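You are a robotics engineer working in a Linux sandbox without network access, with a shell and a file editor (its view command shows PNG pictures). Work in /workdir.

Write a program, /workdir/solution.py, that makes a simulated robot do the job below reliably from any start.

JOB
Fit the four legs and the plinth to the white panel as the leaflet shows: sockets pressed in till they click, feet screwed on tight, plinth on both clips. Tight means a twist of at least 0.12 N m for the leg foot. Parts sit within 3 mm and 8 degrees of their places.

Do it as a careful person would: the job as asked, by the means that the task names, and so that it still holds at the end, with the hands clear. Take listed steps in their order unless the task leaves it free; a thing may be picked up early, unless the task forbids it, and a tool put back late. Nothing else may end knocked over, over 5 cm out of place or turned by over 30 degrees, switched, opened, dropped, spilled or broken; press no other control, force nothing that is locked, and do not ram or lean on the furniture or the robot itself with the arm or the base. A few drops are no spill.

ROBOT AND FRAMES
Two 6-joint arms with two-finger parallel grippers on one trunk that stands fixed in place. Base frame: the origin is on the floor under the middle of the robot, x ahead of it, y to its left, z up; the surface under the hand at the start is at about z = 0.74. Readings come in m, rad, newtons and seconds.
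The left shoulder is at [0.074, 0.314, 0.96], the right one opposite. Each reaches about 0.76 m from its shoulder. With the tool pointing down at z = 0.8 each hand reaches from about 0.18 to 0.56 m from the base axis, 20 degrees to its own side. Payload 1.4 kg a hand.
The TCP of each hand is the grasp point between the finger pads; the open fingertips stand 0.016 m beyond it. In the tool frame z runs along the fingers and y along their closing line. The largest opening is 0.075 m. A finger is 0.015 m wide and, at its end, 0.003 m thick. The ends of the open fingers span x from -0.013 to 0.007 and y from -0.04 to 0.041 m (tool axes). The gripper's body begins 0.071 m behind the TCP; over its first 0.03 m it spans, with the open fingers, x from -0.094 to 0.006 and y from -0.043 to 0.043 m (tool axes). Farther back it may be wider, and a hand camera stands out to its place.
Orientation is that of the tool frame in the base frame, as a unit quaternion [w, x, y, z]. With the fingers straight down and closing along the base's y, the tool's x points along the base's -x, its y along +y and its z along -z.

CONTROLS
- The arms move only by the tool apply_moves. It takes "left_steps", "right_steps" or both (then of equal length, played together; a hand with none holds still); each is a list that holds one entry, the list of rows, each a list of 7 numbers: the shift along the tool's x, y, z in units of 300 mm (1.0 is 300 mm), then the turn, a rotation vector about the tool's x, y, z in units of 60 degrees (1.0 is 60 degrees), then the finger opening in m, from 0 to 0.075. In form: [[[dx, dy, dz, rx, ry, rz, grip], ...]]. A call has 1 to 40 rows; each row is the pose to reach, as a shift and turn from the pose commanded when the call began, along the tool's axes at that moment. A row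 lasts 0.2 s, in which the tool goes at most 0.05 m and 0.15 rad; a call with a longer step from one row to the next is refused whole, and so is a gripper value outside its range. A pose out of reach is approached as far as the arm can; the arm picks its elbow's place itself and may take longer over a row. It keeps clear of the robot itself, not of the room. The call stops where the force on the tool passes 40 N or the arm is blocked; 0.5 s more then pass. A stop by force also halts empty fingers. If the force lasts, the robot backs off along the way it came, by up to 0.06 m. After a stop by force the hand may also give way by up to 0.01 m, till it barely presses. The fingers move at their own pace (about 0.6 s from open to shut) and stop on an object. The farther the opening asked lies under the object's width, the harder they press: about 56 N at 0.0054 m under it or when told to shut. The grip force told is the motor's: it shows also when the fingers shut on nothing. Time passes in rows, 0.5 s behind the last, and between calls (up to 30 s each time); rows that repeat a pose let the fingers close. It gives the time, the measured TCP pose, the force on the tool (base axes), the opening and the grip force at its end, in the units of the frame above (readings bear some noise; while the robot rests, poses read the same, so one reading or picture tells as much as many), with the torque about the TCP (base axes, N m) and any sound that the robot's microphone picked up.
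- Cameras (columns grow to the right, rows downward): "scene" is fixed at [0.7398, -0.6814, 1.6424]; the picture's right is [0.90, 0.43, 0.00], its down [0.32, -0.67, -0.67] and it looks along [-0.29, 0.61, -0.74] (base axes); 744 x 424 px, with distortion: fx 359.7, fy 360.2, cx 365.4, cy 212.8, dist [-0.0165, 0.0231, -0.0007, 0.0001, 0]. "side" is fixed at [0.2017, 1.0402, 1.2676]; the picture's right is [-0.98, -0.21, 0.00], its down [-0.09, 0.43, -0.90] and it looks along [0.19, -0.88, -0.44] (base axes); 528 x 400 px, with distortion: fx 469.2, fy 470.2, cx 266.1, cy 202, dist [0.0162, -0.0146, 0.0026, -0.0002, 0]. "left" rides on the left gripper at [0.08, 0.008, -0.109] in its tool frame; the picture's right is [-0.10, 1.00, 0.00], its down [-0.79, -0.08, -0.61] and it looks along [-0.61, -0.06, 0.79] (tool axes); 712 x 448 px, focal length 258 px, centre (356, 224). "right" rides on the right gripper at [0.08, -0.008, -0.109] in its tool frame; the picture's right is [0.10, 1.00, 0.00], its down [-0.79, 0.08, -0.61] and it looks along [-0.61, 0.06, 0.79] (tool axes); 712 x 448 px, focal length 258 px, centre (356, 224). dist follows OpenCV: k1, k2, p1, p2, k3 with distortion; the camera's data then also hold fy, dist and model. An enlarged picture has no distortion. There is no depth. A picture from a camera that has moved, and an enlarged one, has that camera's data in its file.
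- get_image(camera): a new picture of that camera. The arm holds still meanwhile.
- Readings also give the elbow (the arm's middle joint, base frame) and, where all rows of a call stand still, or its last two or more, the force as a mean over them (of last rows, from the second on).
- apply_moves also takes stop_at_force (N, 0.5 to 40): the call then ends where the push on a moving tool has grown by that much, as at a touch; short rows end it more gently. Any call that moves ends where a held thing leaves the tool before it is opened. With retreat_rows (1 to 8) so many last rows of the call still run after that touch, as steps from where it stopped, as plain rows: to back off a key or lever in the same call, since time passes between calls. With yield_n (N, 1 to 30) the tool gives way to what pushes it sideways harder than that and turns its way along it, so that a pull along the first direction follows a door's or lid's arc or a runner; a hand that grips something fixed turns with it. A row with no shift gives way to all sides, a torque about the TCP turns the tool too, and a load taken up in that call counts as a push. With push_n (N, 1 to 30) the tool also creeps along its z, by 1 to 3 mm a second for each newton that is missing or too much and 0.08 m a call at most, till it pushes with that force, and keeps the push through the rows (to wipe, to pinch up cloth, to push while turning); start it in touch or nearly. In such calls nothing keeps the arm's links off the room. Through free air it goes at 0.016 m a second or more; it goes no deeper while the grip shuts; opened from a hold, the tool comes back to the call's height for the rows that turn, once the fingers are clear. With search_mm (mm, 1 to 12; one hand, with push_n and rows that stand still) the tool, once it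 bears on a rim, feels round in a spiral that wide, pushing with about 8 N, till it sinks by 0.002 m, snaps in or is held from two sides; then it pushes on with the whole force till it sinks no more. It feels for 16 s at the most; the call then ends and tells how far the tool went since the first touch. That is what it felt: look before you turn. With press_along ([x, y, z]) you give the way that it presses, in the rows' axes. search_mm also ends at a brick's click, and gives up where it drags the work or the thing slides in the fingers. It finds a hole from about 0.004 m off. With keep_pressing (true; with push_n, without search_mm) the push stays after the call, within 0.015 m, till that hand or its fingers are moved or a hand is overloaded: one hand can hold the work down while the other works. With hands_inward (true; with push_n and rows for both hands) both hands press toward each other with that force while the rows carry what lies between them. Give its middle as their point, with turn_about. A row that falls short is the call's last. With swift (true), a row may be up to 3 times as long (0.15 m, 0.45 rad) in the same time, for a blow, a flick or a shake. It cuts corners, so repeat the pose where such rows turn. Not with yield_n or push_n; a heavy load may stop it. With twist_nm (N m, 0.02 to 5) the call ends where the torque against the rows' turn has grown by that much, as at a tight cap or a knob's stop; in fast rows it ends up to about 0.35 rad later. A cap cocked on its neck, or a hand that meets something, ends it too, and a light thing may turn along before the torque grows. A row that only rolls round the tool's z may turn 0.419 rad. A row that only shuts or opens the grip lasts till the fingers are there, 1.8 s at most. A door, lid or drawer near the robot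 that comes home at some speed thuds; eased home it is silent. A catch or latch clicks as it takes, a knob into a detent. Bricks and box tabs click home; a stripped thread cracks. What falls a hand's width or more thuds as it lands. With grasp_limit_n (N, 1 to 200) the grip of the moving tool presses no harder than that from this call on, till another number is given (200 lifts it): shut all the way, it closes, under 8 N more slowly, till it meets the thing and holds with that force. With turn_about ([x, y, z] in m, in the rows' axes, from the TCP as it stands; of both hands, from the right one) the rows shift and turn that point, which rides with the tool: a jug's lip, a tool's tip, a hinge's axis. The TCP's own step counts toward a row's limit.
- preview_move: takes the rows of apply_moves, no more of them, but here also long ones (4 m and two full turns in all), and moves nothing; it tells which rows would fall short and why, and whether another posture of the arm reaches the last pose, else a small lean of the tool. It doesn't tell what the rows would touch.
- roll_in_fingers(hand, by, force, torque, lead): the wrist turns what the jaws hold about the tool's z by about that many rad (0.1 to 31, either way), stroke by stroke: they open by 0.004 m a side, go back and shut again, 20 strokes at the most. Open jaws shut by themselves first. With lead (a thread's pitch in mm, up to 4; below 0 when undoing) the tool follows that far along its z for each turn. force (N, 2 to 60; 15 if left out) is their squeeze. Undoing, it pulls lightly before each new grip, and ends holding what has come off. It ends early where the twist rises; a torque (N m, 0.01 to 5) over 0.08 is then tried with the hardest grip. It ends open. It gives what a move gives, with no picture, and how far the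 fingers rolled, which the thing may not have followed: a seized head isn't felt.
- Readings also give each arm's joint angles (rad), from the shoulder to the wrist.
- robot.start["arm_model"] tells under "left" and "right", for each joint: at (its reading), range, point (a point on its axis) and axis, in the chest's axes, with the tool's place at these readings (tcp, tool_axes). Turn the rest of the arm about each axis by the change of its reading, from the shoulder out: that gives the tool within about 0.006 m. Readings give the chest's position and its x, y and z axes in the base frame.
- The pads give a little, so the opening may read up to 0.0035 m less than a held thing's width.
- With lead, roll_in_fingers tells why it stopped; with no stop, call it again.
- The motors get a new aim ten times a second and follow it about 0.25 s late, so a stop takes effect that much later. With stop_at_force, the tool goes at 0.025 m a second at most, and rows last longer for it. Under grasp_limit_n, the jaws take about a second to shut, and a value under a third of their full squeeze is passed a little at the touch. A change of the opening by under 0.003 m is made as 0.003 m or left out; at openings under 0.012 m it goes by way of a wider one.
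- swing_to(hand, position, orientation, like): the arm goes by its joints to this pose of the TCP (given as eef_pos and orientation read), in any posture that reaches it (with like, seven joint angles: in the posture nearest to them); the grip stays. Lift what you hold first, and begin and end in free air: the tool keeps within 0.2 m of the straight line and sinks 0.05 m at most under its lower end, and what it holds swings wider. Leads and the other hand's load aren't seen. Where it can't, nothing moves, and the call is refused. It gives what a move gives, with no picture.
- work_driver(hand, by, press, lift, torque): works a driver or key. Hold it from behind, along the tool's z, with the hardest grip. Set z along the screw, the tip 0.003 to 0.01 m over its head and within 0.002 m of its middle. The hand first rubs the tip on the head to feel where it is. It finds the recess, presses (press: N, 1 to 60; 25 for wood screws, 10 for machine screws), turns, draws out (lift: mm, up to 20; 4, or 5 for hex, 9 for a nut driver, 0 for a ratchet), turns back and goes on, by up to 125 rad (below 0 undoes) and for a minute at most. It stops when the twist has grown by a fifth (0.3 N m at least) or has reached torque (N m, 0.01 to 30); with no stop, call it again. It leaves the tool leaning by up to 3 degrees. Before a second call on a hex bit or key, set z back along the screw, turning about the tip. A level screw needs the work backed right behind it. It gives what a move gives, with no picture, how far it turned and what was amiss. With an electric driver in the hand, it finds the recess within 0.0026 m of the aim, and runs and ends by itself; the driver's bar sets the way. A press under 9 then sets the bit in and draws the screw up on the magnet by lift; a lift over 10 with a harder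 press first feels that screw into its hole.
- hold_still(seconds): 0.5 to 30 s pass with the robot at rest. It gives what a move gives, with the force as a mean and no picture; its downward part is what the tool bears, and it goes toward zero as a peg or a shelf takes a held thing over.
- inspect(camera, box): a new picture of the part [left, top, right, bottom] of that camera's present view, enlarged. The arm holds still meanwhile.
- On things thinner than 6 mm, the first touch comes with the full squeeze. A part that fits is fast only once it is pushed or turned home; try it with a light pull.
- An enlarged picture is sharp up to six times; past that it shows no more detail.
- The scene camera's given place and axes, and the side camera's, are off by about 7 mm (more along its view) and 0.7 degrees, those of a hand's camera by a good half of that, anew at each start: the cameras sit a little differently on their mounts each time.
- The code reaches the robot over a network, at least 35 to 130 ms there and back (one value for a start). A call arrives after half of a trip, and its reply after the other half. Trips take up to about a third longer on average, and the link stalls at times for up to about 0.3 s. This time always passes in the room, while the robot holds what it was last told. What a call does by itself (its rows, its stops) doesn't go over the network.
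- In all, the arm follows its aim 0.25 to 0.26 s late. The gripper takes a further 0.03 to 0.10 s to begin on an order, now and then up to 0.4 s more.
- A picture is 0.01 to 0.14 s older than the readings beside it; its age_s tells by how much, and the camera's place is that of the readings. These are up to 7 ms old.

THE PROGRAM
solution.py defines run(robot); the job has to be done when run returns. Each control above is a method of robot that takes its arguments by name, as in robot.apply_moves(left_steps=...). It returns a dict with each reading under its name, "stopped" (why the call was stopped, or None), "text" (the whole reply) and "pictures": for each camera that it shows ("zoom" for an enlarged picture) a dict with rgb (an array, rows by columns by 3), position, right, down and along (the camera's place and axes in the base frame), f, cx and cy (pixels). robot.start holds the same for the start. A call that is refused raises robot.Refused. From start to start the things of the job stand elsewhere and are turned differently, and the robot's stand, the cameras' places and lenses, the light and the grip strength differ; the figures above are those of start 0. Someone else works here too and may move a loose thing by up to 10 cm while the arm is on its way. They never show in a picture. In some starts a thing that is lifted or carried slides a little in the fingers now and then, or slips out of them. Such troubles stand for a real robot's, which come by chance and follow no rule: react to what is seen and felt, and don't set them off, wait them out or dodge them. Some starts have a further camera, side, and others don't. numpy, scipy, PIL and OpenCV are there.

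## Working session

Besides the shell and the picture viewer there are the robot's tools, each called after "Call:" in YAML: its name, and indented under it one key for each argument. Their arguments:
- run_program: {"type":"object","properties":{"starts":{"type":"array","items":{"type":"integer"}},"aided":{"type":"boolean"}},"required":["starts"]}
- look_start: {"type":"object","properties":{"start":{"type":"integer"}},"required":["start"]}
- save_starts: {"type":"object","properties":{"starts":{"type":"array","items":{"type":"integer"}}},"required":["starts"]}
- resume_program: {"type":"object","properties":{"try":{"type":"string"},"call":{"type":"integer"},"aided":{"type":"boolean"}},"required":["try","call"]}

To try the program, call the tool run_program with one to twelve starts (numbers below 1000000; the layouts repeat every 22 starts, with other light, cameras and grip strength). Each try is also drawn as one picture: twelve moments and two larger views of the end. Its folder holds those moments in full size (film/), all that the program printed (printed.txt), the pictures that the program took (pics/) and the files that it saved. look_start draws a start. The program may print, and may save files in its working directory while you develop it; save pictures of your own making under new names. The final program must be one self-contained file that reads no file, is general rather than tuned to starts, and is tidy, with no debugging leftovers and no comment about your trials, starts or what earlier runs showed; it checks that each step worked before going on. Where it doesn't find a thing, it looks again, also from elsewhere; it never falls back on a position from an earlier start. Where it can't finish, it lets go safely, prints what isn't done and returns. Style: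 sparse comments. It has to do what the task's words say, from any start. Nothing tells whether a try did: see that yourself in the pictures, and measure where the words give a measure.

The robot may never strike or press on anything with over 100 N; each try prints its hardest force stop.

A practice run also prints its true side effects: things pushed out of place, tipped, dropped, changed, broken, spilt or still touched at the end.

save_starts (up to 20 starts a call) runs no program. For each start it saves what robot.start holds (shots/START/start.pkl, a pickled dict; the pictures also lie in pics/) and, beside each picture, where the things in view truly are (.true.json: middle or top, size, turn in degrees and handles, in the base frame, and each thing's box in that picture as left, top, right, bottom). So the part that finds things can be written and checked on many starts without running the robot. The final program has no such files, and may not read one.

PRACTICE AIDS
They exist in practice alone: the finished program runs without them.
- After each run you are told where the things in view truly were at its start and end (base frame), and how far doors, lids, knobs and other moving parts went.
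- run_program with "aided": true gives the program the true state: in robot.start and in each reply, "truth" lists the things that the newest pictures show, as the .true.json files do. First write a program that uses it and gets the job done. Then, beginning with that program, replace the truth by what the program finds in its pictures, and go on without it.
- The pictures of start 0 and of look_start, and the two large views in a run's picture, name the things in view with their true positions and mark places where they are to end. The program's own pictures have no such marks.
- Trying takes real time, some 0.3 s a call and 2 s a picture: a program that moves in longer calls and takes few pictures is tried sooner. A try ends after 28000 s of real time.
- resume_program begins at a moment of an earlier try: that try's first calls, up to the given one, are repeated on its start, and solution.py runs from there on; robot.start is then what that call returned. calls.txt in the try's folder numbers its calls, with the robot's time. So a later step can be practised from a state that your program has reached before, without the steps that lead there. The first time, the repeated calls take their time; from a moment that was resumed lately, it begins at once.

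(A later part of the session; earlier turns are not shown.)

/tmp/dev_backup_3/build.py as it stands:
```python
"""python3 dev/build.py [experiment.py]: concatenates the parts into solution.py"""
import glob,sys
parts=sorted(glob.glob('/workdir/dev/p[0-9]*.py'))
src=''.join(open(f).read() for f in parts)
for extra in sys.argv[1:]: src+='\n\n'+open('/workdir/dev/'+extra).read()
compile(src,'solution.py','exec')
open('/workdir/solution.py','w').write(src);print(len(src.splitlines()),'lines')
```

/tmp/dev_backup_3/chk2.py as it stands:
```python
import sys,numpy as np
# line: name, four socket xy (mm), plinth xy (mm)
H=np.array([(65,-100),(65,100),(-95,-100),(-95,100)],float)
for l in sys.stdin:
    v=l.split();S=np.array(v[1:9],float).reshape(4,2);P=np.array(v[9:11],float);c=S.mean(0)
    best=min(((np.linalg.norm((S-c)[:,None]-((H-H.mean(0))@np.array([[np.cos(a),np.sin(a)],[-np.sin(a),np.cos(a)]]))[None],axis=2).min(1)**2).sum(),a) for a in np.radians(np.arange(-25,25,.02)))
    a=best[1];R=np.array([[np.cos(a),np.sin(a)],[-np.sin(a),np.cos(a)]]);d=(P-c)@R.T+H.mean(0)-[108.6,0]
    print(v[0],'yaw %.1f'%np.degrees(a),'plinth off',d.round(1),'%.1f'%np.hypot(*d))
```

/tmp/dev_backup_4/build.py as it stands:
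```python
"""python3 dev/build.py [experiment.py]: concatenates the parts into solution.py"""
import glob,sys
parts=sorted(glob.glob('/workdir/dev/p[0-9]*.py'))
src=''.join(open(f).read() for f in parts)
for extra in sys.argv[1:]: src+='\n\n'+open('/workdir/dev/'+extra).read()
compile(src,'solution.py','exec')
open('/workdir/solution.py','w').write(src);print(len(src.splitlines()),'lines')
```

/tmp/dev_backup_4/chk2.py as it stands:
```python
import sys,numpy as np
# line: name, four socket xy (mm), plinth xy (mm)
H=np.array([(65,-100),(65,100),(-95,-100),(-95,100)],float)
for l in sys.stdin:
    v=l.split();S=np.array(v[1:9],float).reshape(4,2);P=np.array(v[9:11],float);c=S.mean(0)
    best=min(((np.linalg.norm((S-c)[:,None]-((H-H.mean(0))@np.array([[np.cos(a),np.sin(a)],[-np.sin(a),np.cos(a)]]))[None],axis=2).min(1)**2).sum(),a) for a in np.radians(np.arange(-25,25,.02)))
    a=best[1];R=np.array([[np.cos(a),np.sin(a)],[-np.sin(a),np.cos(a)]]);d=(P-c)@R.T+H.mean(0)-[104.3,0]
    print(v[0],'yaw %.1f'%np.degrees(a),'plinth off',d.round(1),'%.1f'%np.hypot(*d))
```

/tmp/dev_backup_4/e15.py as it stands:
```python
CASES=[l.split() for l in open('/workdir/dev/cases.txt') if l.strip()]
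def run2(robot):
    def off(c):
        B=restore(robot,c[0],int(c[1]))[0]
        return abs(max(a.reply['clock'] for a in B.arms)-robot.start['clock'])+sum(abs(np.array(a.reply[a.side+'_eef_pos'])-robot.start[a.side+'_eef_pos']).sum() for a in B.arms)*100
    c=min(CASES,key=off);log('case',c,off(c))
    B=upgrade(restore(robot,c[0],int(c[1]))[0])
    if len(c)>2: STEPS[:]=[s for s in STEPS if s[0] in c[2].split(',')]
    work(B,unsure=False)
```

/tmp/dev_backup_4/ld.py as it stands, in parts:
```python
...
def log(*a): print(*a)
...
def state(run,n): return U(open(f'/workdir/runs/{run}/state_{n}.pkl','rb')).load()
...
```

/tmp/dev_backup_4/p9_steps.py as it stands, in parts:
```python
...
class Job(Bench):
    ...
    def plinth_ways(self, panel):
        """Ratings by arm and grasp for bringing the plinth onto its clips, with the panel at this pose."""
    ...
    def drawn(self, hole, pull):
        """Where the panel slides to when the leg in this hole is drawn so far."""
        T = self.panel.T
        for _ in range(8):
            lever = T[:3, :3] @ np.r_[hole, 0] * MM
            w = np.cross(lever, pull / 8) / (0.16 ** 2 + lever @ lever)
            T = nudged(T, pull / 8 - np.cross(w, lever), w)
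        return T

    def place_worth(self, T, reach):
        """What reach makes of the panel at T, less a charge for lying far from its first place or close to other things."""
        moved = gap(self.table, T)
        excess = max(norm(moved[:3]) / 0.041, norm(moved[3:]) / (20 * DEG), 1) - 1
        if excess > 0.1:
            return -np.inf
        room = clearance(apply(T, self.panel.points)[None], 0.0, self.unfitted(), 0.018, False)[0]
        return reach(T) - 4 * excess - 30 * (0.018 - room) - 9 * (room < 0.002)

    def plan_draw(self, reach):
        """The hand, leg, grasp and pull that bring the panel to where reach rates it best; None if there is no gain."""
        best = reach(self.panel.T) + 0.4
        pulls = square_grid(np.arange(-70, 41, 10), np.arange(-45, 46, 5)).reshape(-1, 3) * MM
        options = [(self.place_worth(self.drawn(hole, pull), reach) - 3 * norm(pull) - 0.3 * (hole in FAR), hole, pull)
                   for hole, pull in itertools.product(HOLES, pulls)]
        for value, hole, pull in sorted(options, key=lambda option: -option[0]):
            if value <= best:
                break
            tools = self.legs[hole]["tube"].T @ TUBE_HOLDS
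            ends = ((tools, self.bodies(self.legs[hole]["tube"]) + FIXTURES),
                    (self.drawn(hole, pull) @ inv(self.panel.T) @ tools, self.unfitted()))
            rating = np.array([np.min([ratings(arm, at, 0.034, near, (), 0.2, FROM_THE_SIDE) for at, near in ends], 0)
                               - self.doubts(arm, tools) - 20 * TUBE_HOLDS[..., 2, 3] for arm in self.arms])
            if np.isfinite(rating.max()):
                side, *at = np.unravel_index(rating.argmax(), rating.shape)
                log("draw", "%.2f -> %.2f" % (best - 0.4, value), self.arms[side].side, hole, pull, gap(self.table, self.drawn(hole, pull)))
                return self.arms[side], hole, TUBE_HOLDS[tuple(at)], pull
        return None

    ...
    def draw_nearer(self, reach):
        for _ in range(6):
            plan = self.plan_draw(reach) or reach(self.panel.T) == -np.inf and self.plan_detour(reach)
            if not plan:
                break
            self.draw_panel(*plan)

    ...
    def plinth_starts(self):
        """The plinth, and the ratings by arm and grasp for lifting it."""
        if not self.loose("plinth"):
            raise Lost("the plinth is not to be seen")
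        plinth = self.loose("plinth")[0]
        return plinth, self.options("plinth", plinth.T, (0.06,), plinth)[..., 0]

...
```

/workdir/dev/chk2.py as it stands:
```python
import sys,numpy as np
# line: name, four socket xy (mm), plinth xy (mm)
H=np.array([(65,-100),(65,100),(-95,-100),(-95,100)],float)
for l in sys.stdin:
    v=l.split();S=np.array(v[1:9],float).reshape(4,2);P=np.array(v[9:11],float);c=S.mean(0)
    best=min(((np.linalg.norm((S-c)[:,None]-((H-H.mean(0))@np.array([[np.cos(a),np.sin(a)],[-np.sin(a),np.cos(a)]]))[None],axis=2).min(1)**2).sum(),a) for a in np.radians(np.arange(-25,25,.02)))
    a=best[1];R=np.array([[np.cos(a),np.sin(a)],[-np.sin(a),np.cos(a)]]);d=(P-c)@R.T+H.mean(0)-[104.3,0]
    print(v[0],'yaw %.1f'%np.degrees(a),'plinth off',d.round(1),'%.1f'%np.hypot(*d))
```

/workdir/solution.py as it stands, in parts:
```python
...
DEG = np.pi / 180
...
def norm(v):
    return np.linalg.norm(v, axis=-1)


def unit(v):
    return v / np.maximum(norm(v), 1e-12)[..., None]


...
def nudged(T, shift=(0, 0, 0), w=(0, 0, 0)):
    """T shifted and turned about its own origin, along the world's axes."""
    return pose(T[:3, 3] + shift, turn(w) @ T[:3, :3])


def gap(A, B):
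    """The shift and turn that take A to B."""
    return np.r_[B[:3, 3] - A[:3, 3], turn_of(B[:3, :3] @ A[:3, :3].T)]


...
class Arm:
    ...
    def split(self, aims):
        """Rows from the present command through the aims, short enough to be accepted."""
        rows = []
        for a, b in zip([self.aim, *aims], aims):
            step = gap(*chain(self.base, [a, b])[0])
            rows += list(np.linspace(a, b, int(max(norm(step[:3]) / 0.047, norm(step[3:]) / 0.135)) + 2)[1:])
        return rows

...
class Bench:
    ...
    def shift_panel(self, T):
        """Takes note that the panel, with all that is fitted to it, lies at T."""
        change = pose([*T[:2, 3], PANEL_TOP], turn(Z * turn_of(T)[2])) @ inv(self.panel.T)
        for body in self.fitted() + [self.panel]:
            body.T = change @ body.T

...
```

```bash
cd /workdir/dev; cp ../solution.py /tmp/solution_24of24.py; python3 - <<'EOF'
def sub(p,old,new):
    s=open(p).read();assert s.count(old)==1,(p,old,s.count(old));open(p,'w').write(s.replace(old,new))
sub('p9_steps.py','''    def place_worth(self, T, reach):
        """What reach makes of the panel at T, less a charge for lying far from its first place or close to other things."""
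        moved = gap(self.table, T)
        excess = max(norm(moved[:3]) / 0.041, norm(moved[3:]) / (20 * DEG), 1) - 1
''','''    def excess(self, T):
        """By what share the panel at T lies farther from its first place than it should be drawn."""
        moved = gap(self.table, T)
        return max(norm(moved[:3]) / 0.041, norm(moved[3:]) / (20 * DEG), 1) - 1

    def place_worth(self, T, reach):
        """What reach makes of the panel at T, less a charge for lying far from its first place or close to other things."""
        excess = self.excess(T)
''')
sub('p9_steps.py','''        best = reach(self.panel.T) + 0.4
''','''        # A panel that has slid too far is drawn back in any case.
        best = reach(self.panel.T) + 0.4 if self.excess(self.panel.T) < 0.15 else -np.inf
''')
sub('p9_steps.py','''        for _ in range(6):
            plan = self.plan_draw(reach)''','''        for _ in range(8):
            plan = self.plan_draw(reach)''')
EOF
cat > t31.py <<'EOF'
exec(open('ld.py').read())
import re
for run in ('068_start52','065_start41','068_start49','066_start45','062_start30','066_start47'):
    L=open('/workdir/runs/%s/log.txt'%run).read()
    n=int(re.findall(r'== checkpoint (\d+) bring_into_reach',L)[0]);B=state(run,n)[0]
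    plinth,start=B.plinth_starts();reach=lambda T:(B.plinth_ways(T)+np.minimum(start,0)).max()
    g=gap(B.table,B.panel.T);print(run,n,'%.1f mm'%(norm(g[:3])*1e3),'reach %.2f'%reach(B.panel.T),end=' ')
    if not B.plan_draw(reach): print('no pull')
    B.shift_panel(nudged(B.panel.T,unit(g[:3])*(0.05-norm(g[:3]))));print('   at 50 mm:',end=' ')
    if not B.plan_draw(reach): print('no pull')
EOF
python3 t31.py
```

```text
068_start52 1276 49.5 mm reach 2.12 draw -inf -> 2.04 left (-95, 100) [ 0.01 -0.01  0.  ] [-0.0393  0.      0.      0.      0.     -0.1936]
   at 50 mm: draw -inf -> 2.05 left (-95, 100) [ 0.01 -0.01  0.  ] [-0.0398  0.0001  0.      0.      0.     -0.1936]
065_start41 1331 46.6 mm reach 2.08 no pull
   at 50 mm: draw -inf -> 1.79 right (-95, 100) [0.02 0.   0.  ] [-0.0351  0.0058  0.      0.      0.     -0.2284]
068_start49 1405 46.1 mm reach 1.85 no pull
   at 50 mm: draw -inf -> 1.76 left (-95, 100) [0.02  0.005 0.   ] [-0.0368  0.0105  0.      0.      0.     -0.3329]
066_start45 1124 44.2 mm reach 1.11 no pull
   at 50 mm: draw -inf -> 1.43 left (-95, 100) [0.02 0.   0.  ] [-0.0356 -0.0117  0.      0.      0.     -0.2494]Traceback (most recent call last):
  File "/workdir/dev/t31.py", line 5, in <module>
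    n=int(re.findall(r'== checkpoint (\d+) bring_into_reach',L)[0]);B=state(run,n)[0]
          ~~~~~~~~~~~~~~~~~~~~~~~~~~~~~~~~~~~~~~~~~~~~~~~~~~~~~^^^
IndexError: list index out of range
```

```bash
cd /workdir/dev; sed 's/    work(B,unsure=False)/    B.done.discard(("bring_into_reach",None));work(B,unsure=False);log("moved",gap(B.table,B.panel.T))/' e15.py > e20.py; echo "068_start52 1276" > cases.txt; python3 build.py h.py e20.py
```

```text
2762 lines
```

Call:
resume_program:
  try: "068_start52"
  call: 1276

```text
start 52: the program ran to its end; ended at 2645 s after 236 calls; force stops 0; side effects: none; picture: runs/071_start52/film.png
truly, at the start (base frame, m): leg tube middle [0.435, 0.36, 0.803], turned -158.0 degrees; leg tube middle [0.411, 0.453, 0.803], turned -90.0 degrees; leg tube middle [0.629, 0.066, 0.803], turned 5.0 degrees; leg tube middle [0.628, 0.243, 0.803], turned 64.0 degrees; plinth clip middle [0.629, 0.412, 0.748], turned -169.0 degrees; plinth clip middle [0.545, 0.188, 0.748], turned 114.0 degrees; plinth board middle [0.502, -0.448, 0.82], turned -179.0 degrees; leg socket middle [0.335, 0.315, 0.761], turned -131.0 degrees; leg socket middle [0.301, 0.207, 0.761], turned 61.0 degrees; leg socket middle [0.531, 0.469, 0.76], turned -64.0 degrees; leg socket middle [0.556, 0.273, 0.76], turned 4.0 degrees; leg foot middle [0.421, -0.275, 0.768], turned -89.0 degrees; leg foot middle [0.333, -0.263, 0.762], turned 135.0 degrees; leg foot middle [0.57, -0.312, 0.758], turned 88.0 degrees; leg foot middle [0.666, -0.222, 0.762], turned -4.0 degrees; socket block middle [0.398, 0.223, 0.749], turned -92.0 degrees
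truly, at the end (base frame, m): leg tube middle [0.502, 0.038, 0.825], turned 44.0 degrees; leg tube middle [0.305, -0.127, 0.825], turned 109.0 degrees; leg tube middle [0.463, -0.158, 0.825], turned -108.0 degrees; leg tube middle [0.345, 0.068, 0.825], turned -61.0 degrees; plinth clip middle [0.508, 0.036, 0.796], turned -101.0 degrees; plinth clip middle [0.47, -0.16, 0.796], turned -101.0 degrees; plinth board middle [0.521, -0.068, 0.83], turned -101.0 degrees; leg socket middle [0.502, 0.038, 0.767], turned 102.0 degrees; leg socket middle [0.463, -0.158, 0.767], turned -79.0 degrees; leg socket middle [0.345, 0.069, 0.768], turned -97.0 degrees; leg socket middle [0.306, -0.127, 0.768], turned -59.0 degrees; leg foot middle [0.463, -0.158, 0.886], turned -169.0 degrees; leg foot middle [0.502, 0.038, 0.886], turned 51.0 degrees; leg foot middle [0.346, 0.068, 0.886], turned 59.0 degrees; leg foot middle [0.305, -0.127, 0.886], turned -70.0 degrees; plinth rest middle [0.502, -0.453, 0.757], turned -89.0 degrees
All steps are done.
```

```bash
cd /workdir; grep -E "^draw |^  drawn|^panel |^moved|!!!!!|#####|^leg off|^plinth off" runs/071_start52/log.txt | cut -c1-140; echo "52 502 38 463 -158 345 69 306 -127 521 -68" | python3 dev/chk2.py; python3 dev/clean.py; diff /tmp/solution_24of24.py solution.py; cp -r dev /tmp/dev_backup_5
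```

```text
##### bring_into_reach None t2244 t2297
draw -inf -> 2.04 left (-95, 100) [ 0.01 -0.01  0.  ] [-0.0393  0.      0.      0.      0.     -0.1936]
  drawn 2.5 [-0.1103 -1.1621  0.6473] [-5.1  4.6  1.6]
  drawn 3.3 [ 0.8592 -1.1278  0.3322] [-4.   6.5  2.2]
  drawn 4.1 [ 0.894  -1.3567  0.3358] [-6.4  6.5  2.7]
  drawn 4.8999999999999995 [ 0.8202 -1.2874  0.285 ] [-4.7  4.2  2.5]
  drawn 5.699999999999999 [ 9.1537 -7.8239  0.0652] [-0.3  2.   0.2]
panel 1.00 443 [-0.9  0.   0.   1.4 -1.7 -0.9]
##### check_leg (65, -100) t2341 t2306
leg off (65, -100) [ 0.5  0.4 -1.5] [-0.1  0.3]
##### check_leg (65, 100) t2350 t2360
leg off (65, 100) [ 0.5 -0.3 -1. ] [0.3 0.4]
##### check_leg (-95, -100) t2376 t2365
leg off (-95, -100) [-0.2  0.5 -1. ] [-0.2 -0.1]
##### check_leg (-95, 100) t2382 t2392
leg off (-95, 100) [ 0.9 -0.9 -0.2] [0.6 0.6]
##### fit_plinth None t2408 t2397
plinth off [19.7801 -0.2609 40.4074] [ 0.218  -0.339   0.5035]
plinth off [-2.1879 -0.3085 10.2095] [-0.7134  1.1259 -0.3926]
plinth off [ 0.1721 -0.1895  2.0217] [ 0.5498 -0.3749  0.1568]
moved [-0.0413  0.0021  0.      0.      0.     -0.1961]
52 yaw -11.2 plinth off [ 0.  -0.3] 0.3
unused top: []
undefined: []
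unused attrs: []
unused in edges 266 ['eye']
long: []
2611 lines
2312a2313,2317
>     def excess(self, T):
>         """By what share the panel at T lies farther from its first place than it should be drawn."""
>         moved = gap(self.table, T)
>         return max(norm(moved[:3]) / 0.041, norm(moved[3:]) / (20 * DEG), 1) - 1
> 
2315,2316c2320
<         moved = gap(self.table, T)
<         excess = max(norm(moved[:3]) / 0.041, norm(moved[3:]) / (20 * DEG), 1) - 1
---
>         excess = self.excess(T)
2324c2328,2329
<         best = reach(self.panel.T) + 0.4
---
>         # A panel that has slid too far is drawn back in any case.
>         best = reach(self.panel.T) + 0.4 if self.excess(self.panel.T) < 0.15 else -np.inf
2370c2375
<         for _ in range(6):
---
>         for _ in range(8):
```

```bash
cd /workdir; python3 dev/clean.py /tmp/clean.py | tail -1; cmp /tmp/clean.py solution.py && echo "solution.py is the clean build"; ls runs | sed 's/.*start//' | sort -n | uniq | tr '\n' ' '
```

```text
2611 lines
solution.py is the clean build
0 1 2 3 4 5 6 7 8 9 10 11 12 13 14 15 16 17 18 19 20 21 22 23 24 25 26 27 28 29 30 31 32 33 34 35 36 37 38 39 40 41 42 43 44 45 46 47 48 49 50 51 52 53 54 55 56 57 58 59 60 61 62 63 66 67 68 69 70 71 72 73 74 75 76 77 
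```

Call:
run_program:
  starts: [89,91,93,96,85,81,79,83,84,78,80,64]

```text
start 89: the program ran to its end; ended at 2395 s after 1447 calls; force stops 0; side effects: none; picture: runs/072_start89/film.png
truly, at the start (base frame, m): leg tube middle [0.667, 0.413, 0.803], turned 178.0 degrees; leg tube middle [0.611, 0.154, 0.803], turned -30.0 degrees; leg tube middle [0.643, 0.348, 0.803], turned 94.0 degrees; leg tube middle [0.519, 0.331, 0.803], turned -145.0 degrees; plinth clip middle [0.625, 0.254, 0.748], turned -110.0 degrees; plinth clip middle [0.535, 0.209, 0.748], turned -44.0 degrees; plinth board middle [0.51, -0.488, 0.82], turned 167.0 degrees; leg socket middle [0.313, 0.493, 0.76], turned -49.0 degrees; leg socket middle [0.311, 0.159, 0.761], turned 77.0 degrees; leg socket middle [0.435, 0.326, 0.76], turned -115.0 degrees; leg socket middle [0.484, 0.46, 0.76], turned 118.0 degrees; leg foot middle [0.413, -0.302, 0.768], turned -88.0 degrees; leg foot middle [0.32, -0.303, 0.762], turned 169.0 degrees; leg foot middle [0.612, -0.292, 0.762], turned 0.0 degrees; leg foot middle [0.504, -0.387, 0.768], turned -88.0 degrees; end unit floor middle [0.46, -0.05, 0.749], turned -90.0 degrees
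truly, at the end (base frame, m): leg tube middle [0.367, 0.052, 0.825], turned 29.0 degrees; leg tube middle [0.52, 0.007, 0.825], turned -151.0 degrees; leg tube middle [0.311, -0.14, 0.825], turned -90.0 degrees; leg tube middle [0.464, -0.185, 0.825], turned 61.0 degrees; plinth clip middle [0.526, 0.005, 0.796], turned -106.0 degrees; plinth clip middle [0.47, -0.187, 0.796], turned -107.0 degrees; plinth board middle [0.53, -0.1, 0.83], turned -106.0 degrees; leg socket middle [0.367, 0.052, 0.768], turned -147.0 degrees; leg socket middle [0.464, -0.185, 0.768], turned -71.0 degrees; leg socket middle [0.311, -0.14, 0.767], turned 167.0 degrees; leg socket middle [0.52, 0.007, 0.767], turned 51.0 degrees; leg foot middle [0.311, -0.14, 0.886], turned -174.0 degrees; leg foot middle [0.52, 0.007, 0.886], turned 97.0 degrees; leg foot middle [0.464, -0.185, 0.886], turned -81.0 degrees; leg foot middle [0.367, 0.052, 0.886], turned -128.0 degrees; foot block middle [0.459, -0.346, 0.752], turned -88.0 degrees
fit clip (far left leg): the fingers missed the clip
All steps are done.

start 91: the program ran to its end; ended at 2282 s after 1353 calls; force stops 0; side effects: none; picture: runs/072_start91/film.png
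truly, at the start (base frame, m): leg tube middle [0.367, 0.498, 0.803], turned 76.0 degrees; leg tube middle [0.538, 0.553, 0.803], turned -91.0 degrees; leg tube middle [0.558, 0.332, 0.803], turned 159.0 degrees; leg tube middle [0.435, 0.505, 0.803], turned -42.0 degrees; plinth clip middle [0.622, 0.422, 0.748], turned 1.0 degrees; plinth clip middle [0.537, 0.405, 0.748], turned -128.0 degrees; plinth board middle [0.495, -0.309, 0.82], turned 175.0 degrees; leg socket middle [0.293, 0.571, 0.76], turned 16.0 degrees; leg socket middle [0.299, 0.324, 0.761], turned 38.0 degrees; leg socket middle [0.444, 0.414, 0.767], turned -90.0 degrees; leg socket middle [0.3, 0.408, 0.761], turned 172.0 degrees; leg foot middle [0.338, -0.126, 0.762], turned -115.0 degrees; leg foot middle [0.547, -0.414, 0.762], turned -106.0 degrees; leg foot middle [0.337, -0.213, 0.762], turned -71.0 degrees; leg foot middle [0.636, -0.115, 0.762], turned -154.0 degrees; end unit floor middle [0.46, 0.1, 0.749], turned -90.0 degrees
truly, at the end (base frame, m): leg tube middle [0.455, -0.017, 0.825], turned -78.0 degrees; leg tube middle [0.353, 0.217, 0.825], turned 121.0 degrees; leg tube middle [0.301, 0.025, 0.825], turned 25.0 degrees; leg tube middle [0.507, 0.176, 0.825], turned -174.0 degrees; plinth clip middle [0.461, -0.019, 0.796], turned -106.0 degrees; plinth clip middle [0.514, 0.174, 0.796], turned -107.0 degrees; plinth board middle [0.519, 0.07, 0.83], turned -105.0 degrees; leg socket middle [0.456, -0.017, 0.768], turned -78.0 degrees; leg socket middle [0.301, 0.025, 0.768], turned -116.0 degrees; leg socket middle [0.508, 0.176, 0.767], turned -137.0 degrees; leg socket middle [0.353, 0.218, 0.767], turned 134.0 degrees; leg foot middle [0.507, 0.176, 0.886],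 turned -147.0 degrees; leg foot middle [0.301, 0.025, 0.886], turned -151.0 degrees; leg foot middle [0.353, 0.217, 0.886], turned -58.0 degrees; leg foot middle [0.455, -0.017, 0.886], turned 125.0 degrees; socket block middle [0.4, 0.37, 0.749], turned -90.0 degrees
fit foot (far right leg): the fingers missed the foot
All steps are done.

start 93: the program ran to its end; ended at 2445 s after 1485 calls; force stops 0; side effects: none; picture: runs/072_start93/film.png
truly, at the start (base frame, m): leg tube middle [0.466, 0.488, 0.803], turned 155.0 degrees; leg tube middle [0.381, 0.408, 0.803], turned 88.0 degrees; leg tube middle [0.603, 0.474, 0.803], turned -64.0 degrees; leg tube middle [0.693, 0.376, 0.803], turned 137.0 degrees; plinth clip middle [0.63, 0.273, 0.748], turned 175.0 degrees; plinth clip middle [0.589, 0.198, 0.748], turned -83.0 degrees; plinth board middle [0.569, -0.392, 0.82], turned 177.0 degrees; leg socket middle [0.309, 0.26, 0.76], turned -55.0 degrees; leg socket middle [0.362, 0.535, 0.76], turned 48.0 degrees; leg socket middle [0.501, 0.316, 0.767], turned -98.0 degrees; leg socket middle [0.489, 0.229, 0.767], turned -98.0 degrees; leg foot middle [0.318, -0.242, 0.762], turned 106.0 degrees; leg foot middle [0.337, -0.335, 0.762], turned 110.0 degrees; leg foot middle [0.673, -0.22, 0.762], turned -31.0 degrees; leg foot middle [0.519, -0.309, 0.768], turned -89.0 degrees; end unit floor middle [0.46, 0.0, 0.749], turned -90.0 degrees
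truly, at the end (base frame, m): leg tube middle [0.308, -0.074, 0.825], turned -16.0 degrees; leg tube middle [0.522, 0.066, 0.825], turned -70.0 degrees; leg tube middle [0.371, 0.116, 0.825], turned 125.0 degrees; leg tube middle [0.459, -0.124, 0.825], turned -19.0 degrees; plinth clip middle [0.528, 0.064, 0.796], turned -108.0 degrees; plinth clip middle [0.464, -0.126, 0.796], turned -108.0 degrees; plinth board middle [0.527, -0.04, 0.83], turned -108.0 degrees; leg socket middle [0.459, -0.124, 0.767], turned -114.0 degrees; leg socket middle [0.371, 0.116, 0.768], turned -38.0 degrees; leg socket middle [0.523, 0.066, 0.768], turned -142.0 degrees; leg socket middle [0.307, -0.073, 0.768], turned -158.0 degrees; leg foot middle [0.522, 0.066, 0.886], turned 31.0 degrees; leg foot middle [0.459, -0.124, 0.886], turned 58.0 degrees; leg foot middle [0.371, 0.116, 0.886], turned -117.0 degrees; leg foot middle [0.308, -0.074, 0.886], turned -99.0 degrees
All steps are done.

start 96: the program ran to its end; ended at 2710 s after 1682 calls; force stops 0; side effects: none; picture: runs/072_start96/film.png
truly, at the start (base frame, m): leg tube middle [0.435, 0.36, 0.803], turned -158.0 degrees; leg tube middle [0.411, 0.453, 0.803], turned -90.0 degrees; leg tube middle [0.629, 0.066, 0.803], turned 5.0 degrees; leg tube middle [0.628, 0.243, 0.803], turned 64.0 degrees; plinth clip middle [0.629, 0.412, 0.748], turned -169.0 degrees; plinth clip middle [0.545, 0.188, 0.748], turned 114.0 degrees; plinth board middle [0.502, -0.448, 0.82], turned -179.0 degrees; leg socket middle [0.335, 0.315, 0.761], turned -131.0 degrees; leg socket middle [0.301, 0.207, 0.761], turned 61.0 degrees; leg socket middle [0.531, 0.469, 0.76], turned -64.0 degrees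; leg socket middle [0.556, 0.273, 0.76], turned 4.0 degrees; leg foot middle [0.421, -0.275, 0.768], turned -89.0 degrees; leg foot middle [0.333, -0.263, 0.762], turned 135.0 degrees; leg foot middle [0.57, -0.312, 0.758], turned 88.0 degrees; leg foot middle [0.666, -0.222, 0.762], turned -4.0 degrees; socket block middle [0.398, 0.223, 0.749], turned -92.0 degrees
truly, at the end (base frame, m): leg tube middle [0.5, 0.035, 0.825], turned 70.0 degrees; leg tube middle [0.305, -0.132, 0.825], turned 90.0 degrees; leg tube middle [0.462, -0.161, 0.825], turned -124.0 degrees; leg tube middle [0.342, 0.065, 0.825], turned -84.0 degrees; plinth clip middle [0.506, 0.034, 0.796], turned -101.0 degrees; plinth clip middle [0.469, -0.163, 0.796], turned -101.0 degrees; plinth board middle [0.519, -0.071, 0.83], turned -101.0 degrees; leg socket middle [0.305, -0.132, 0.768], turned 90.0 degrees; leg socket middle [0.462, -0.161, 0.767], turned -82.0 degrees; leg socket middle [0.342, 0.065, 0.768], turned -97.0 degrees; leg socket middle [0.499, 0.035, 0.767], turned -31.0 degrees; leg foot middle [0.305, -0.132, 0.886], turned -167.0 degrees; leg foot middle [0.462, -0.161, 0.886], turned 20.0 degrees; leg foot middle [0.342, 0.065, 0.886], turned 19.0 degrees; leg foot middle [0.5, 0.035, 0.886], turned -60.0 degrees; plinth rest middle [0.502, -0.453, 0.757], turned -89.0 degrees
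fit socket (far left leg): the fingers missed the socket
fit tube (far left leg): the tube is not to be seen
All steps are done.

start 85: the program ran to its end; ended at 2406 s after 1513 calls; force stops 0; side effects: none; picture: runs/072_start85/film.png
truly, at the start (base frame, m): leg tube middle [0.474, 0.419, 0.803], turned 120.0 degrees; leg tube middle [0.407, 0.299, 0.803], turned -144.0 degrees; leg tube middle [0.554, 0.359, 0.803], turned -108.0 degrees; leg tube middle [0.531, 0.222, 0.803], turned 96.0 degrees; plinth clip middle [0.624, 0.13, 0.748], turned 164.0 degrees; plinth clip middle [0.538, 0.118, 0.748], turned -176.0 degrees; plinth board middle [0.482, -0.495, 0.82], turned 175.0 degrees; leg socket middle [0.295, 0.195, 0.76], turned -140.0 degrees; leg socket middle [0.353, 0.402, 0.76], turned 30.0 degrees; leg socket middle [0.678, 0.285, 0.76], turned 72.0 degrees; leg socket middle [0.444, 0.126, 0.767], turned -90.0 degrees; leg foot middle [0.621, -0.384, 0.762], turned -92.0 degrees; leg foot middle [0.364, -0.641, 0.762], turned 139.0 degrees; leg foot middle [0.504, -0.31, 0.768], turned -88.0 degrees; leg foot middle [0.33, -0.41, 0.762], turned -83.0 degrees; plinth rest middle [0.482, -0.499, 0.757], turned -95.0 degrees
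truly, at the end (base frame, m): leg tube middle [0.503, 0.003, 0.825], turned -28.0 degrees; leg tube middle [0.318, -0.174, 0.825], turned 47.0 degrees; leg tube middle [0.344, 0.024, 0.825], turned 109.0 degrees; leg tube middle [0.477, -0.195, 0.825], turned -26.0 degrees; plinth clip middle [0.509, 0.003, 0.796], turned -97.0 degrees; plinth clip middle [0.483, -0.196, 0.796], turned -97.0 degrees; plinth board middle [0.528, -0.102, 0.83], turned -97.0 degrees; leg socket middle [0.344, 0.024, 0.768], turned -165.0 degrees; leg socket middle [0.503, 0.003, 0.767], turned -26.0 degrees; leg socket middle [0.318, -0.174, 0.768], turned 5.0 degrees; leg socket middle [0.477, -0.195, 0.767], turned -127.0 degrees; leg foot middle [0.503, 0.003, 0.886], turned -145.0 degrees; leg foot middle [0.477, -0.195, 0.886], turned 113.0 degrees; leg foot middle [0.318, -0.174, 0.886], turned -177.0 degrees; leg foot middle [0.344, 0.024, 0.886], turned -117.0 degrees; plinth rest middle [0.482, -0.499, 0.757], turned -94.0 degrees
All steps are done.

start 81: the program ran to its end; ended at 2586 s after 1496 calls; force stops 0; side effects: none; picture: runs/072_start81/film.png
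truly, at the start (base frame, m): leg tube middle [0.264, 0.275, 0.803], turned 66.0 degrees; leg tube middle [0.454, 0.407, 0.803], turned 25.0 degrees; leg tube middle [0.522, 0.29, 0.803], turned -163.0 degrees; leg tube middle [0.543, 0.231, 0.803], turned 166.0 degrees; plinth clip middle [0.278, 0.367, 0.748], turned 146.0 degrees; plinth clip middle [0.519, 0.105, 0.748], turned -25.0 degrees; plinth board middle [0.442, -0.525, 0.82], turned -169.0 degrees; leg socket middle [0.286, 0.189, 0.767], turned -92.0 degrees; leg socket middle [0.446, 0.304, 0.76], turned -97.0 degrees; leg socket middle [0.374, 0.186, 0.767], turned -92.0 degrees; leg socket middle [0.54, 0.435, 0.76], turned 45.0 degrees; leg foot middle [0.588, -0.325, 0.762], turned -69.0 degrees; leg foot middle [0.574, -0.407, 0.762], turned -102.0 degrees; leg foot middle [0.295, -0.434, 0.762], turned -163.0 degrees; leg foot middle [0.27, -0.306, 0.762], turned -116.0 degrees; foot block middle [0.415, -0.365, 0.752], turned -90.0 degrees
truly, at the end (base frame, m): leg tube middle [0.425, -0.229, 0.825], turned -90.0 degrees; leg tube middle [0.459, -0.031, 0.825], turned -112.0 degrees; leg tube middle [0.267, -0.202, 0.826], turned 71.0 degrees; leg tube middle [0.302, -0.005, 0.825], turned -10.0 degrees; plinth clip middle [0.465, -0.033, 0.796], turned -100.0 degrees; plinth clip middle [0.432, -0.23, 0.796], turned -100.0 degrees; plinth board middle [0.481, -0.137, 0.83], turned -99.0 degrees; leg socket middle [0.425, -0.229, 0.767], turned -166.0 degrees; leg socket middle [0.268, -0.202, 0.768], turned -160.0 degrees; leg socket middle [0.459, -0.032, 0.767], turned -131.0 degrees; leg socket middle [0.302, -0.005, 0.768], turned 4.0 degrees; leg foot middle [0.459, -0.031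, 0.886], turned -117.0 degrees; leg foot middle [0.425, -0.229, 0.886], turned -174.0 degrees; leg foot middle [0.266, -0.203, 0.887], turned -168.0 degrees; leg foot middle [0.302, -0.005, 0.886], turned 43.0 degrees; foot block middle [0.415, -0.365, 0.752], turned -90.0 degrees
fit clip (far left leg): the fingers don't get round the clip
fit foot (near left leg): the fingers missed the foot
All steps are done.

start 79: the program ran to its end; ended at 2532 s after 1659 calls; force stops 0; side effects: none; picture: runs/072_start79/film.png
truly, at the start (base frame, m): leg tube middle [0.286, 0.438, 0.803], turned -1.0 degrees; leg tube middle [0.563, 0.267, 0.803], turned -160.0 degrees; leg tube middle [0.681, 0.435, 0.803], turned -176.0 degrees; leg tube middle [0.562, 0.456, 0.803], turned -83.0 degrees; plinth clip middle [0.502, 0.344, 0.748], turned 112.0 degrees; plinth clip middle [0.483, 0.255, 0.748], turned 179.0 degrees; plinth board middle [0.439, -0.395, 0.82], turned -162.0 degrees; leg socket middle [0.258, 0.359, 0.761], turned -81.0 degrees; leg socket middle [0.306, 0.276, 0.767], turned -90.0 degrees; leg socket middle [0.432, 0.605, 0.76], turned -60.0 degrees; leg socket middle [0.412, 0.489, 0.76], turned 106.0 degrees; leg foot middle [0.31, -0.148, 0.762], turned 179.0 degrees; leg foot middle [0.295, -0.253, 0.762], turned 28.0 degrees; leg foot middle [0.471, -0.199, 0.768], turned -91.0 degrees; leg foot middle [0.557, -0.155, 0.762], turned -90.0 degrees; plinth rest middle [0.44, -0.399, 0.757], turned -72.0 degrees
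truly, at the end (base frame, m): leg tube middle [0.454, 0.14, 0.825], turned -165.0 degrees; leg tube middle [0.269, -0.037, 0.825], turned 53.0 degrees; leg tube middle [0.296, 0.161, 0.825], turned 32.0 degrees; leg tube middle [0.427, -0.059, 0.825], turned 127.0 degrees; plinth clip middle [0.433, -0.06, 0.796], turned -98.0 degrees; plinth clip middle [0.46, 0.139, 0.796], turned -99.0 degrees; plinth board middle [0.478, 0.034, 0.83], turned -98.0 degrees; leg socket middle [0.296, 0.161, 0.767], turned -47.0 degrees; leg socket middle [0.454, 0.14, 0.767], turned -105.0 degrees; leg socket middle [0.427, -0.059, 0.767], turned -157.0 degrees; leg socket middle [0.269, -0.037, 0.768], turned 7.0 degrees; leg foot middle [0.454, 0.14, 0.886], turned 124.0 degrees; leg foot middle [0.296, 0.161, 0.886], turned -25.0 degrees; leg foot middle [0.269, -0.037, 0.886], turned -158.0 degrees; leg foot middle [0.427, -0.059, 0.886], turned -173.0 degrees; socket block middle [0.35, 0.321, 0.749], turned -90.0 degrees
fit socket (near left leg): the right arm was stopped: fell short
All steps are done.

start 83: the program ran to its end; ended at 2163 s after 1324 calls; force stops 0; side effects: none; picture: runs/072_start83/film.png
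truly, at the start (base frame, m): leg tube middle [0.334, 0.517, 0.803], turned -3.0 degrees; leg tube middle [0.389, 0.577, 0.803], turned 111.0 degrees; leg tube middle [0.454, 0.575, 0.803], turned 131.0 degrees; leg tube middle [0.579, 0.53, 0.803], turned 84.0 degrees; plinth clip middle [0.589, 0.438, 0.748], turned -129.0 degrees; plinth clip middle [0.581, 0.333, 0.748], turned -126.0 degrees; plinth board middle [0.587, -0.332, 0.82], turned -155.0 degrees; leg socket middle [0.327, 0.432, 0.761], turned -24.0 degrees; leg socket middle [0.375, 0.317, 0.767], turned -96.0 degrees; leg socket middle [0.495, 0.499, 0.76], turned 85.0 degrees; leg socket middle [0.462, 0.309, 0.767], turned -96.0 degrees; leg foot middle [0.457, -0.119, 0.768], turned -87.0 degrees; leg foot middle [0.461, -0.206, 0.768], turned -87.0 degrees; leg foot middle [0.356, -0.105, 0.762], turned 65.0 degrees; leg foot middle [0.374, -0.246, 0.762], turned -99.0 degrees; end unit floor middle [0.46, 0.1, 0.749], turned -90.0 degrees
truly, at the end (base frame, m): leg tube middle [0.503, 0.179, 0.825], turned -144.0 degrees; leg tube middle [0.348, 0.217, 0.825], turned -28.0 degrees; leg tube middle [0.3, 0.024, 0.825], turned -34.0 degrees; leg tube middle [0.455, -0.015, 0.825], turned -80.0 degrees; plinth clip middle [0.509, 0.178, 0.796], turned -103.0 degrees; plinth clip middle [0.461, -0.017, 0.796], turned -104.0 degrees; plinth board middle [0.516, 0.073, 0.83], turned -104.0 degrees; leg socket middle [0.348, 0.217, 0.767], turned -50.0 degrees; leg socket middle [0.3, 0.023, 0.768], turned -169.0 degrees; leg socket middle [0.455, -0.015, 0.768], turned 10.0 degrees; leg socket middle [0.503, 0.179, 0.767], turned -118.0 degrees; leg foot middle [0.503, 0.179, 0.886], turned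 -162.0 degrees; leg foot middle [0.348, 0.217, 0.886], turned -146.0 degrees; leg foot middle [0.455, -0.015, 0.886], turned -43.0 degrees; leg foot middle [0.3, 0.024, 0.886], turned -152.0 degrees; socket block middle [0.423, 0.357, 0.749], turned -96.0 degrees
All steps are done.

start 84: the program ran to its end; ended at 2327 s after 1339 calls; force stops 0; side effects: none; picture: runs/072_start84/film.png
truly, at the start (base frame, m): leg tube middle [0.347, 0.449, 0.803], turned -87.0 degrees; leg tube middle [0.388, 0.54, 0.803], turned 12.0 degrees; leg tube middle [0.612, 0.362, 0.803], turned -7.0 degrees; leg tube middle [0.552, 0.325, 0.803], turned 90.0 degrees; plinth clip middle [0.54, 0.414, 0.748], turned -140.0 degrees; plinth clip middle [0.643, 0.434, 0.748], turned 3.0 degrees; plinth board middle [0.541, -0.424, 0.82], turned 177.0 degrees; leg socket middle [0.297, 0.316, 0.761], turned -78.0 degrees; leg socket middle [0.449, 0.212, 0.767], turned -12.0 degrees; leg socket middle [0.565, 0.226, 0.76], turned 123.0 degrees; leg socket middle [0.457, 0.407, 0.76], turned 77.0 degrees; leg foot middle [0.435, -0.229, 0.768], turned -84.0 degrees; leg foot middle [0.726, -0.22, 0.762], turned 37.0 degrees; leg foot middle [0.327, -0.287, 0.762], turned 138.0 degrees; leg foot middle [0.532, -0.307, 0.768], turned -84.0 degrees; end unit floor middle [0.46, 0.0, 0.749], turned -90.0 degrees
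truly, at the end (base frame, m): leg tube middle [0.503, 0.087, 0.825], turned 134.0 degrees; leg tube middle [0.476, -0.111, 0.825], turned -155.0 degrees; leg tube middle [0.317, -0.089, 0.825], turned -161.0 degrees; leg tube middle [0.345, 0.108, 0.825], turned -35.0 degrees; plinth clip middle [0.509, 0.086, 0.796], turned -98.0 degrees; plinth clip middle [0.482, -0.113, 0.796], turned -98.0 degrees; plinth board middle [0.528, -0.019, 0.83], turned -98.0 degrees; leg socket middle [0.345, 0.109, 0.768], turned 154.0 degrees; leg socket middle [0.477, -0.111, 0.767], turned -53.0 degrees; leg socket middle [0.504, 0.087, 0.767], turned 105.0 degrees; leg socket middle [0.318, -0.089, 0.768], turned -1.0 degrees; leg foot middle [0.476, -0.111, 0.886], turned -164.0 degrees; leg foot middle [0.345, 0.108, 0.886], turned -24.0 degrees; leg foot middle [0.503, 0.087, 0.886], turned 97.0 degrees; leg foot middle [0.317, -0.089, 0.886], turned -141.0 degrees; socket block middle [0.407, 0.257, 0.749], turned -91.0 degrees
All steps are done.

start 78: the program ran to its end; ended at 2272 s after 1351 calls; force stops 0; side effects: none; picture: runs/072_start78/film.png
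truly, at the start (base frame, m): leg tube middle [0.566, 0.473, 0.803], turned -6.0 degrees; leg tube middle [0.541, 0.35, 0.803], turned -29.0 degrees; leg tube middle [0.501, 0.412, 0.803], turned 178.0 degrees; leg tube middle [0.59, 0.174, 0.803], turned -109.0 degrees; plinth clip middle [0.462, 0.501, 0.748], turned 64.0 degrees; plinth clip middle [0.66, -0.011, 0.748], turned 90.0 degrees; plinth board middle [0.434, -0.375, 0.82], turned 176.0 degrees; leg socket middle [0.291, 0.361, 0.767], turned -95.0 degrees; leg socket middle [0.382, 0.547, 0.76], turned -92.0 degrees; leg socket middle [0.361, 0.457, 0.76], turned 75.0 degrees; leg socket middle [0.48, 0.264, 0.76], turned -120.0 degrees; leg foot middle [0.371, -0.171, 0.768], turned -90.0 degrees; leg foot middle [0.371, -0.259, 0.768], turned -90.0 degrees; leg foot middle [0.282, -0.27, 0.762], turned -152.0 degrees; leg foot middle [0.639, -0.182, 0.762], turned 50.0 degrees; plinth rest middle [0.434, -0.379, 0.757], turned -94.0 degrees
truly, at the end (base frame, m): leg tube middle [0.268, -0.039, 0.825], turned -170.0 degrees; leg tube middle [0.455, 0.136, 0.825], turned -144.0 degrees; leg tube middle [0.427, -0.062, 0.825], turned 34.0 degrees; leg tube middle [0.297, 0.159, 0.825], turned 138.0 degrees; plinth clip middle [0.433, -0.062, 0.796], turned -96.0 degrees; plinth clip middle [0.461, 0.136, 0.796], turned -96.0 degrees; plinth board middle [0.48, 0.032, 0.83], turned -98.0 degrees; leg socket middle [0.297, 0.159, 0.767], turned -152.0 degrees; leg socket middle [0.456, 0.137, 0.767], turned -171.0 degrees; leg socket middle [0.269, -0.039, 0.768], turned -14.0 degrees; leg socket middle [0.427, -0.061, 0.767], turned -170.0 degrees; leg foot middle [0.455, 0.136, 0.886], turned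 -152.0 degrees; leg foot middle [0.427, -0.062, 0.886], turned -145.0 degrees; leg foot middle [0.268, -0.039, 0.886], turned 105.0 degrees; leg foot middle [0.297, 0.159, 0.886], turned 10.0 degrees; socket block middle [0.331, 0.313, 0.749], turned -95.0 degrees
All steps are done.

start 80: the program ran to its end; ended at 2465 s after 1578 calls; force stops 0; side effects: none; picture: runs/072_start80/film.png
truly, at the start (base frame, m): leg tube middle [0.282, 0.352, 0.803], turned 4.0 degrees; leg tube middle [0.253, 0.472, 0.803], turned 67.0 degrees; leg tube middle [0.511, 0.451, 0.803], turned 60.0 degrees; leg tube middle [0.56, 0.362, 0.803], turned 132.0 degrees; plinth clip middle [0.478, 0.279, 0.748], turned -84.0 degrees; plinth clip middle [0.485, 0.182, 0.748], turned -64.0 degrees; plinth board middle [0.543, -0.483, 0.82], turned -160.0 degrees; leg socket middle [0.251, 0.244, 0.761], turned -53.0 degrees; leg socket middle [0.416, 0.435, 0.76], turned 40.0 degrees; leg socket middle [0.378, 0.333, 0.76], turned -55.0 degrees; leg socket middle [0.394, 0.176, 0.767], turned -90.0 degrees; leg foot middle [0.271, -0.386, 0.762], turned 58.0 degrees; leg foot middle [0.274, -0.291, 0.762], turned 100.0 degrees; leg foot middle [0.459, -0.271, 0.768], turned -90.0 degrees; leg foot middle [0.623, -0.182, 0.762], turned -55.0 degrees; foot block middle [0.415, -0.315, 0.752], turned -90.0 degrees
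truly, at the end (base frame, m): leg tube middle [0.294, 0.068, 0.825], turned -177.0 degrees; leg tube middle [0.261, -0.129, 0.825], turned -145.0 degrees; leg tube middle [0.42, -0.154, 0.825], turned -88.0 degrees; leg tube middle [0.452, 0.043, 0.825], turned -18.0 degrees; plinth clip middle [0.426, -0.155, 0.796], turned -99.0 degrees; plinth clip middle [0.458, 0.042, 0.796], turned -97.0 degrees; plinth board middle [0.474, -0.062, 0.83], turned -99.0 degrees; leg socket middle [0.294, 0.068, 0.767], turned -157.0 degrees; leg socket middle [0.262, -0.129, 0.768], turned -41.0 degrees; leg socket middle [0.452, 0.043, 0.767], turned -136.0 degrees; leg socket middle [0.42, -0.155, 0.767], turned -129.0 degrees; leg foot middle [0.261, -0.129, 0.886], turned 66.0 degrees; leg foot middle [0.452, 0.043, 0.886], turned 49.0 degrees; leg foot middle [0.294, 0.068, 0.886], turned -127.0 degrees; leg foot middle [0.42, -0.154, 0.886], turned -129.0 degrees; foot block middle [0.415, -0.315, 0.752], turned -90.0 degrees
All steps are done.

start 64: the program ran to its end; ended at 2710 s after 1668 calls; force stops 0; side effects: none; picture: runs/072_start64/film.png
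truly, at the start (base frame, m): leg tube middle [0.498, 0.524, 0.803], turned 37.0 degrees; leg tube middle [0.512, 0.38, 0.803], turned 168.0 degrees; leg tube middle [0.593, 0.333, 0.803], turned 49.0 degrees; leg tube middle [0.482, 0.293, 0.803], turned -81.0 degrees; plinth clip middle [0.57, 0.208, 0.748], turned 74.0 degrees; plinth clip middle [0.632, 0.455, 0.748], turned -144.0 degrees; plinth board middle [0.432, -0.397, 0.82], turned -174.0 degrees; leg socket middle [0.242, 0.312, 0.76], turned 89.0 degrees; leg socket middle [0.306, 0.226, 0.767], turned -90.0 degrees; leg socket middle [0.394, 0.314, 0.767], turned -90.0 degrees; leg socket middle [0.398, 0.444, 0.76], turned -144.0 degrees; leg foot middle [0.296, -0.231, 0.762], turned -75.0 degrees; leg foot middle [0.519, -0.535, 0.762], turned 127.0 degrees; leg foot middle [0.288, -0.325, 0.762], turned 179.0 degrees; leg foot middle [0.514, -0.293, 0.762], turned 140.0 degrees; end unit floor middle [0.41, 0.0, 0.749], turned -90.0 degrees
truly, at the end (base frame, m): leg tube middle [0.254, -0.081, 0.825], turned -157.0 degrees; leg tube middle [0.291, 0.115, 0.825], turned 48.0 degrees; leg tube middle [0.412, -0.111, 0.825], turned -84.0 degrees; leg tube middle [0.449, 0.086, 0.825], turned 160.0 degrees; plinth clip middle [0.419, -0.112, 0.796], turned -101.0 degrees; plinth clip middle [0.456, 0.085, 0.796], turned -101.0 degrees; plinth board middle [0.47, -0.019, 0.83], turned -101.0 degrees; leg socket middle [0.291, 0.115, 0.767], turned -47.0 degrees; leg socket middle [0.448, 0.086, 0.767], turned -174.0 degrees; leg socket middle [0.254, -0.081, 0.768], turned 61.0 degrees; leg socket middle [0.412, -0.111, 0.767], turned 134.0 degrees; leg foot middle [0.449, 0.086, 0.886],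 turned -138.0 degrees; leg foot middle [0.412, -0.111, 0.886], turned 89.0 degrees; leg foot middle [0.291, 0.115, 0.886], turned -142.0 degrees; leg foot middle [0.254, -0.081, 0.886], turned 72.0 degrees; socket block middle [0.349, 0.27, 0.749], turned -90.0 degrees
All steps are done.
```

```bash
cd /workdir; cat > /tmp/in3.txt <<'EOF'
89 367 52 464 -185 311 -140 520 7 530 -100
91 456 -17 301 25 508 176 353 218 519 70
93 459 -124 371 116 523 66 307 -73 527 -40
96 305 -132 462 -161 342 65 499 35 519 -71
85 344 24 503 3 318 -174 477 -195 528 -102
81 425 -229 268 -202 459 -32 302 -5 481 -137
79 296 161 454 140 427 -59 269 -37 478 34
83 348 217 300 23 455 -15 503 179 516 73
84 345 109 477 -111 504 87 318 -89 528 -19
78 297 159 456 137 269 -39 427 -61 480 32
80 294 68 262 -129 452 43 420 -155 474 -62
64 291 115 448 86 254 -81 412 -111 470 -19
EOF
python3 dev/chk2.py < /tmp/in3.txt
python3 - <<'EOF'
import numpy as np
start={89:(460,-50),91:(460,100),93:(460,0),96:(460,-50),85:(460,-100),81:(410,-100),79:(410,50),83:(460,100),84:(460,0),78:(410,50),80:(410,-50),64:(410,0)}
for l in open('/tmp/in3.txt'):
    v=l.split();c=np.array(v[1:9],float).reshape(4,2).mean(0);P=np.array(v[9:11],float)
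    print(v[0],'panel moved %.0f'%np.linalg.norm(c+15*(P-c)/np.linalg.norm(P-c)-start[int(v[0])]),end=' | ')
EOF
echo; cmp solution.py runs/072_start64/solution.py && echo "same file as tried"; grep -H -v "All steps" runs/072_*/printed.txt | sed 's#runs/072_##;s#/printed.txt##'; grep -ci "thud" runs/072_*/calls.txt | tr '\n' ' '
```

```text
89 yaw -16.3 plinth off [0. 0.] 0.0
91 yaw -15.1 plinth off [-0.8  0.4] 0.9
93 yaw -18.6 plinth off [-1.6  1.3] 2.0
96 yaw -10.7 plinth off [-0.1 -0.7] 0.7
85 yaw -7.5 plinth off [-0.7 -1. ] 1.2
81 yaw -9.8 plinth off [-0.1  0.2] 0.3
79 yaw -7.7 plinth off [-1.5 -1.4] 2.1
83 yaw -13.8 plinth off [-1.4  0.2] 1.4
84 yaw -7.8 plinth off [-0.9 -2. ] 2.2
78 yaw -8.1 plinth off [-0.3 -0.3] 0.4
80 yaw -9.2 plinth off [-0.8  0.2] 0.8
64 yaw -10.6 plinth off [1.3 0.9] 1.6
89 panel moved 37 | 91 panel moved 41 | 93 panel moved 32 | 96 panel moved 43 | 85 panel moved 37 | 81 panel moved 37 | 79 panel moved 34 | 83 panel moved 44 | 84 panel moved 34 | 78 panel moved 33 | 80 panel moved 38 | 64 panel moved 44 | 
same file as tried
start79:fit socket (near left leg): the right arm was stopped: fell short
start81:fit clip (far left leg): the fingers don't get round the clip
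start81:fit foot (near left leg): the fingers missed the foot
start89:fit clip (far left leg): the fingers missed the clip
start91:fit foot (far right leg): the fingers missed the foot
start96:fit socket (far left leg): the fingers missed the socket
start96:fit tube (far left leg): the tube is not to be seen
runs/072_start64/calls.txt:0 runs/072_start78/calls.txt:0 runs/072_start79/calls.txt:0 runs/072_start80/calls.txt:0 runs/072_start81/calls.txt:0 runs/072_start83/calls.txt:0 runs/072_start84/calls.txt:0 runs/072_start85/calls.txt:0 runs/072_start89/calls.txt:0 runs/072_start91/calls.txt:0 runs/072_start93/calls.txt:0 runs/072_start96/calls.txt:0 
```

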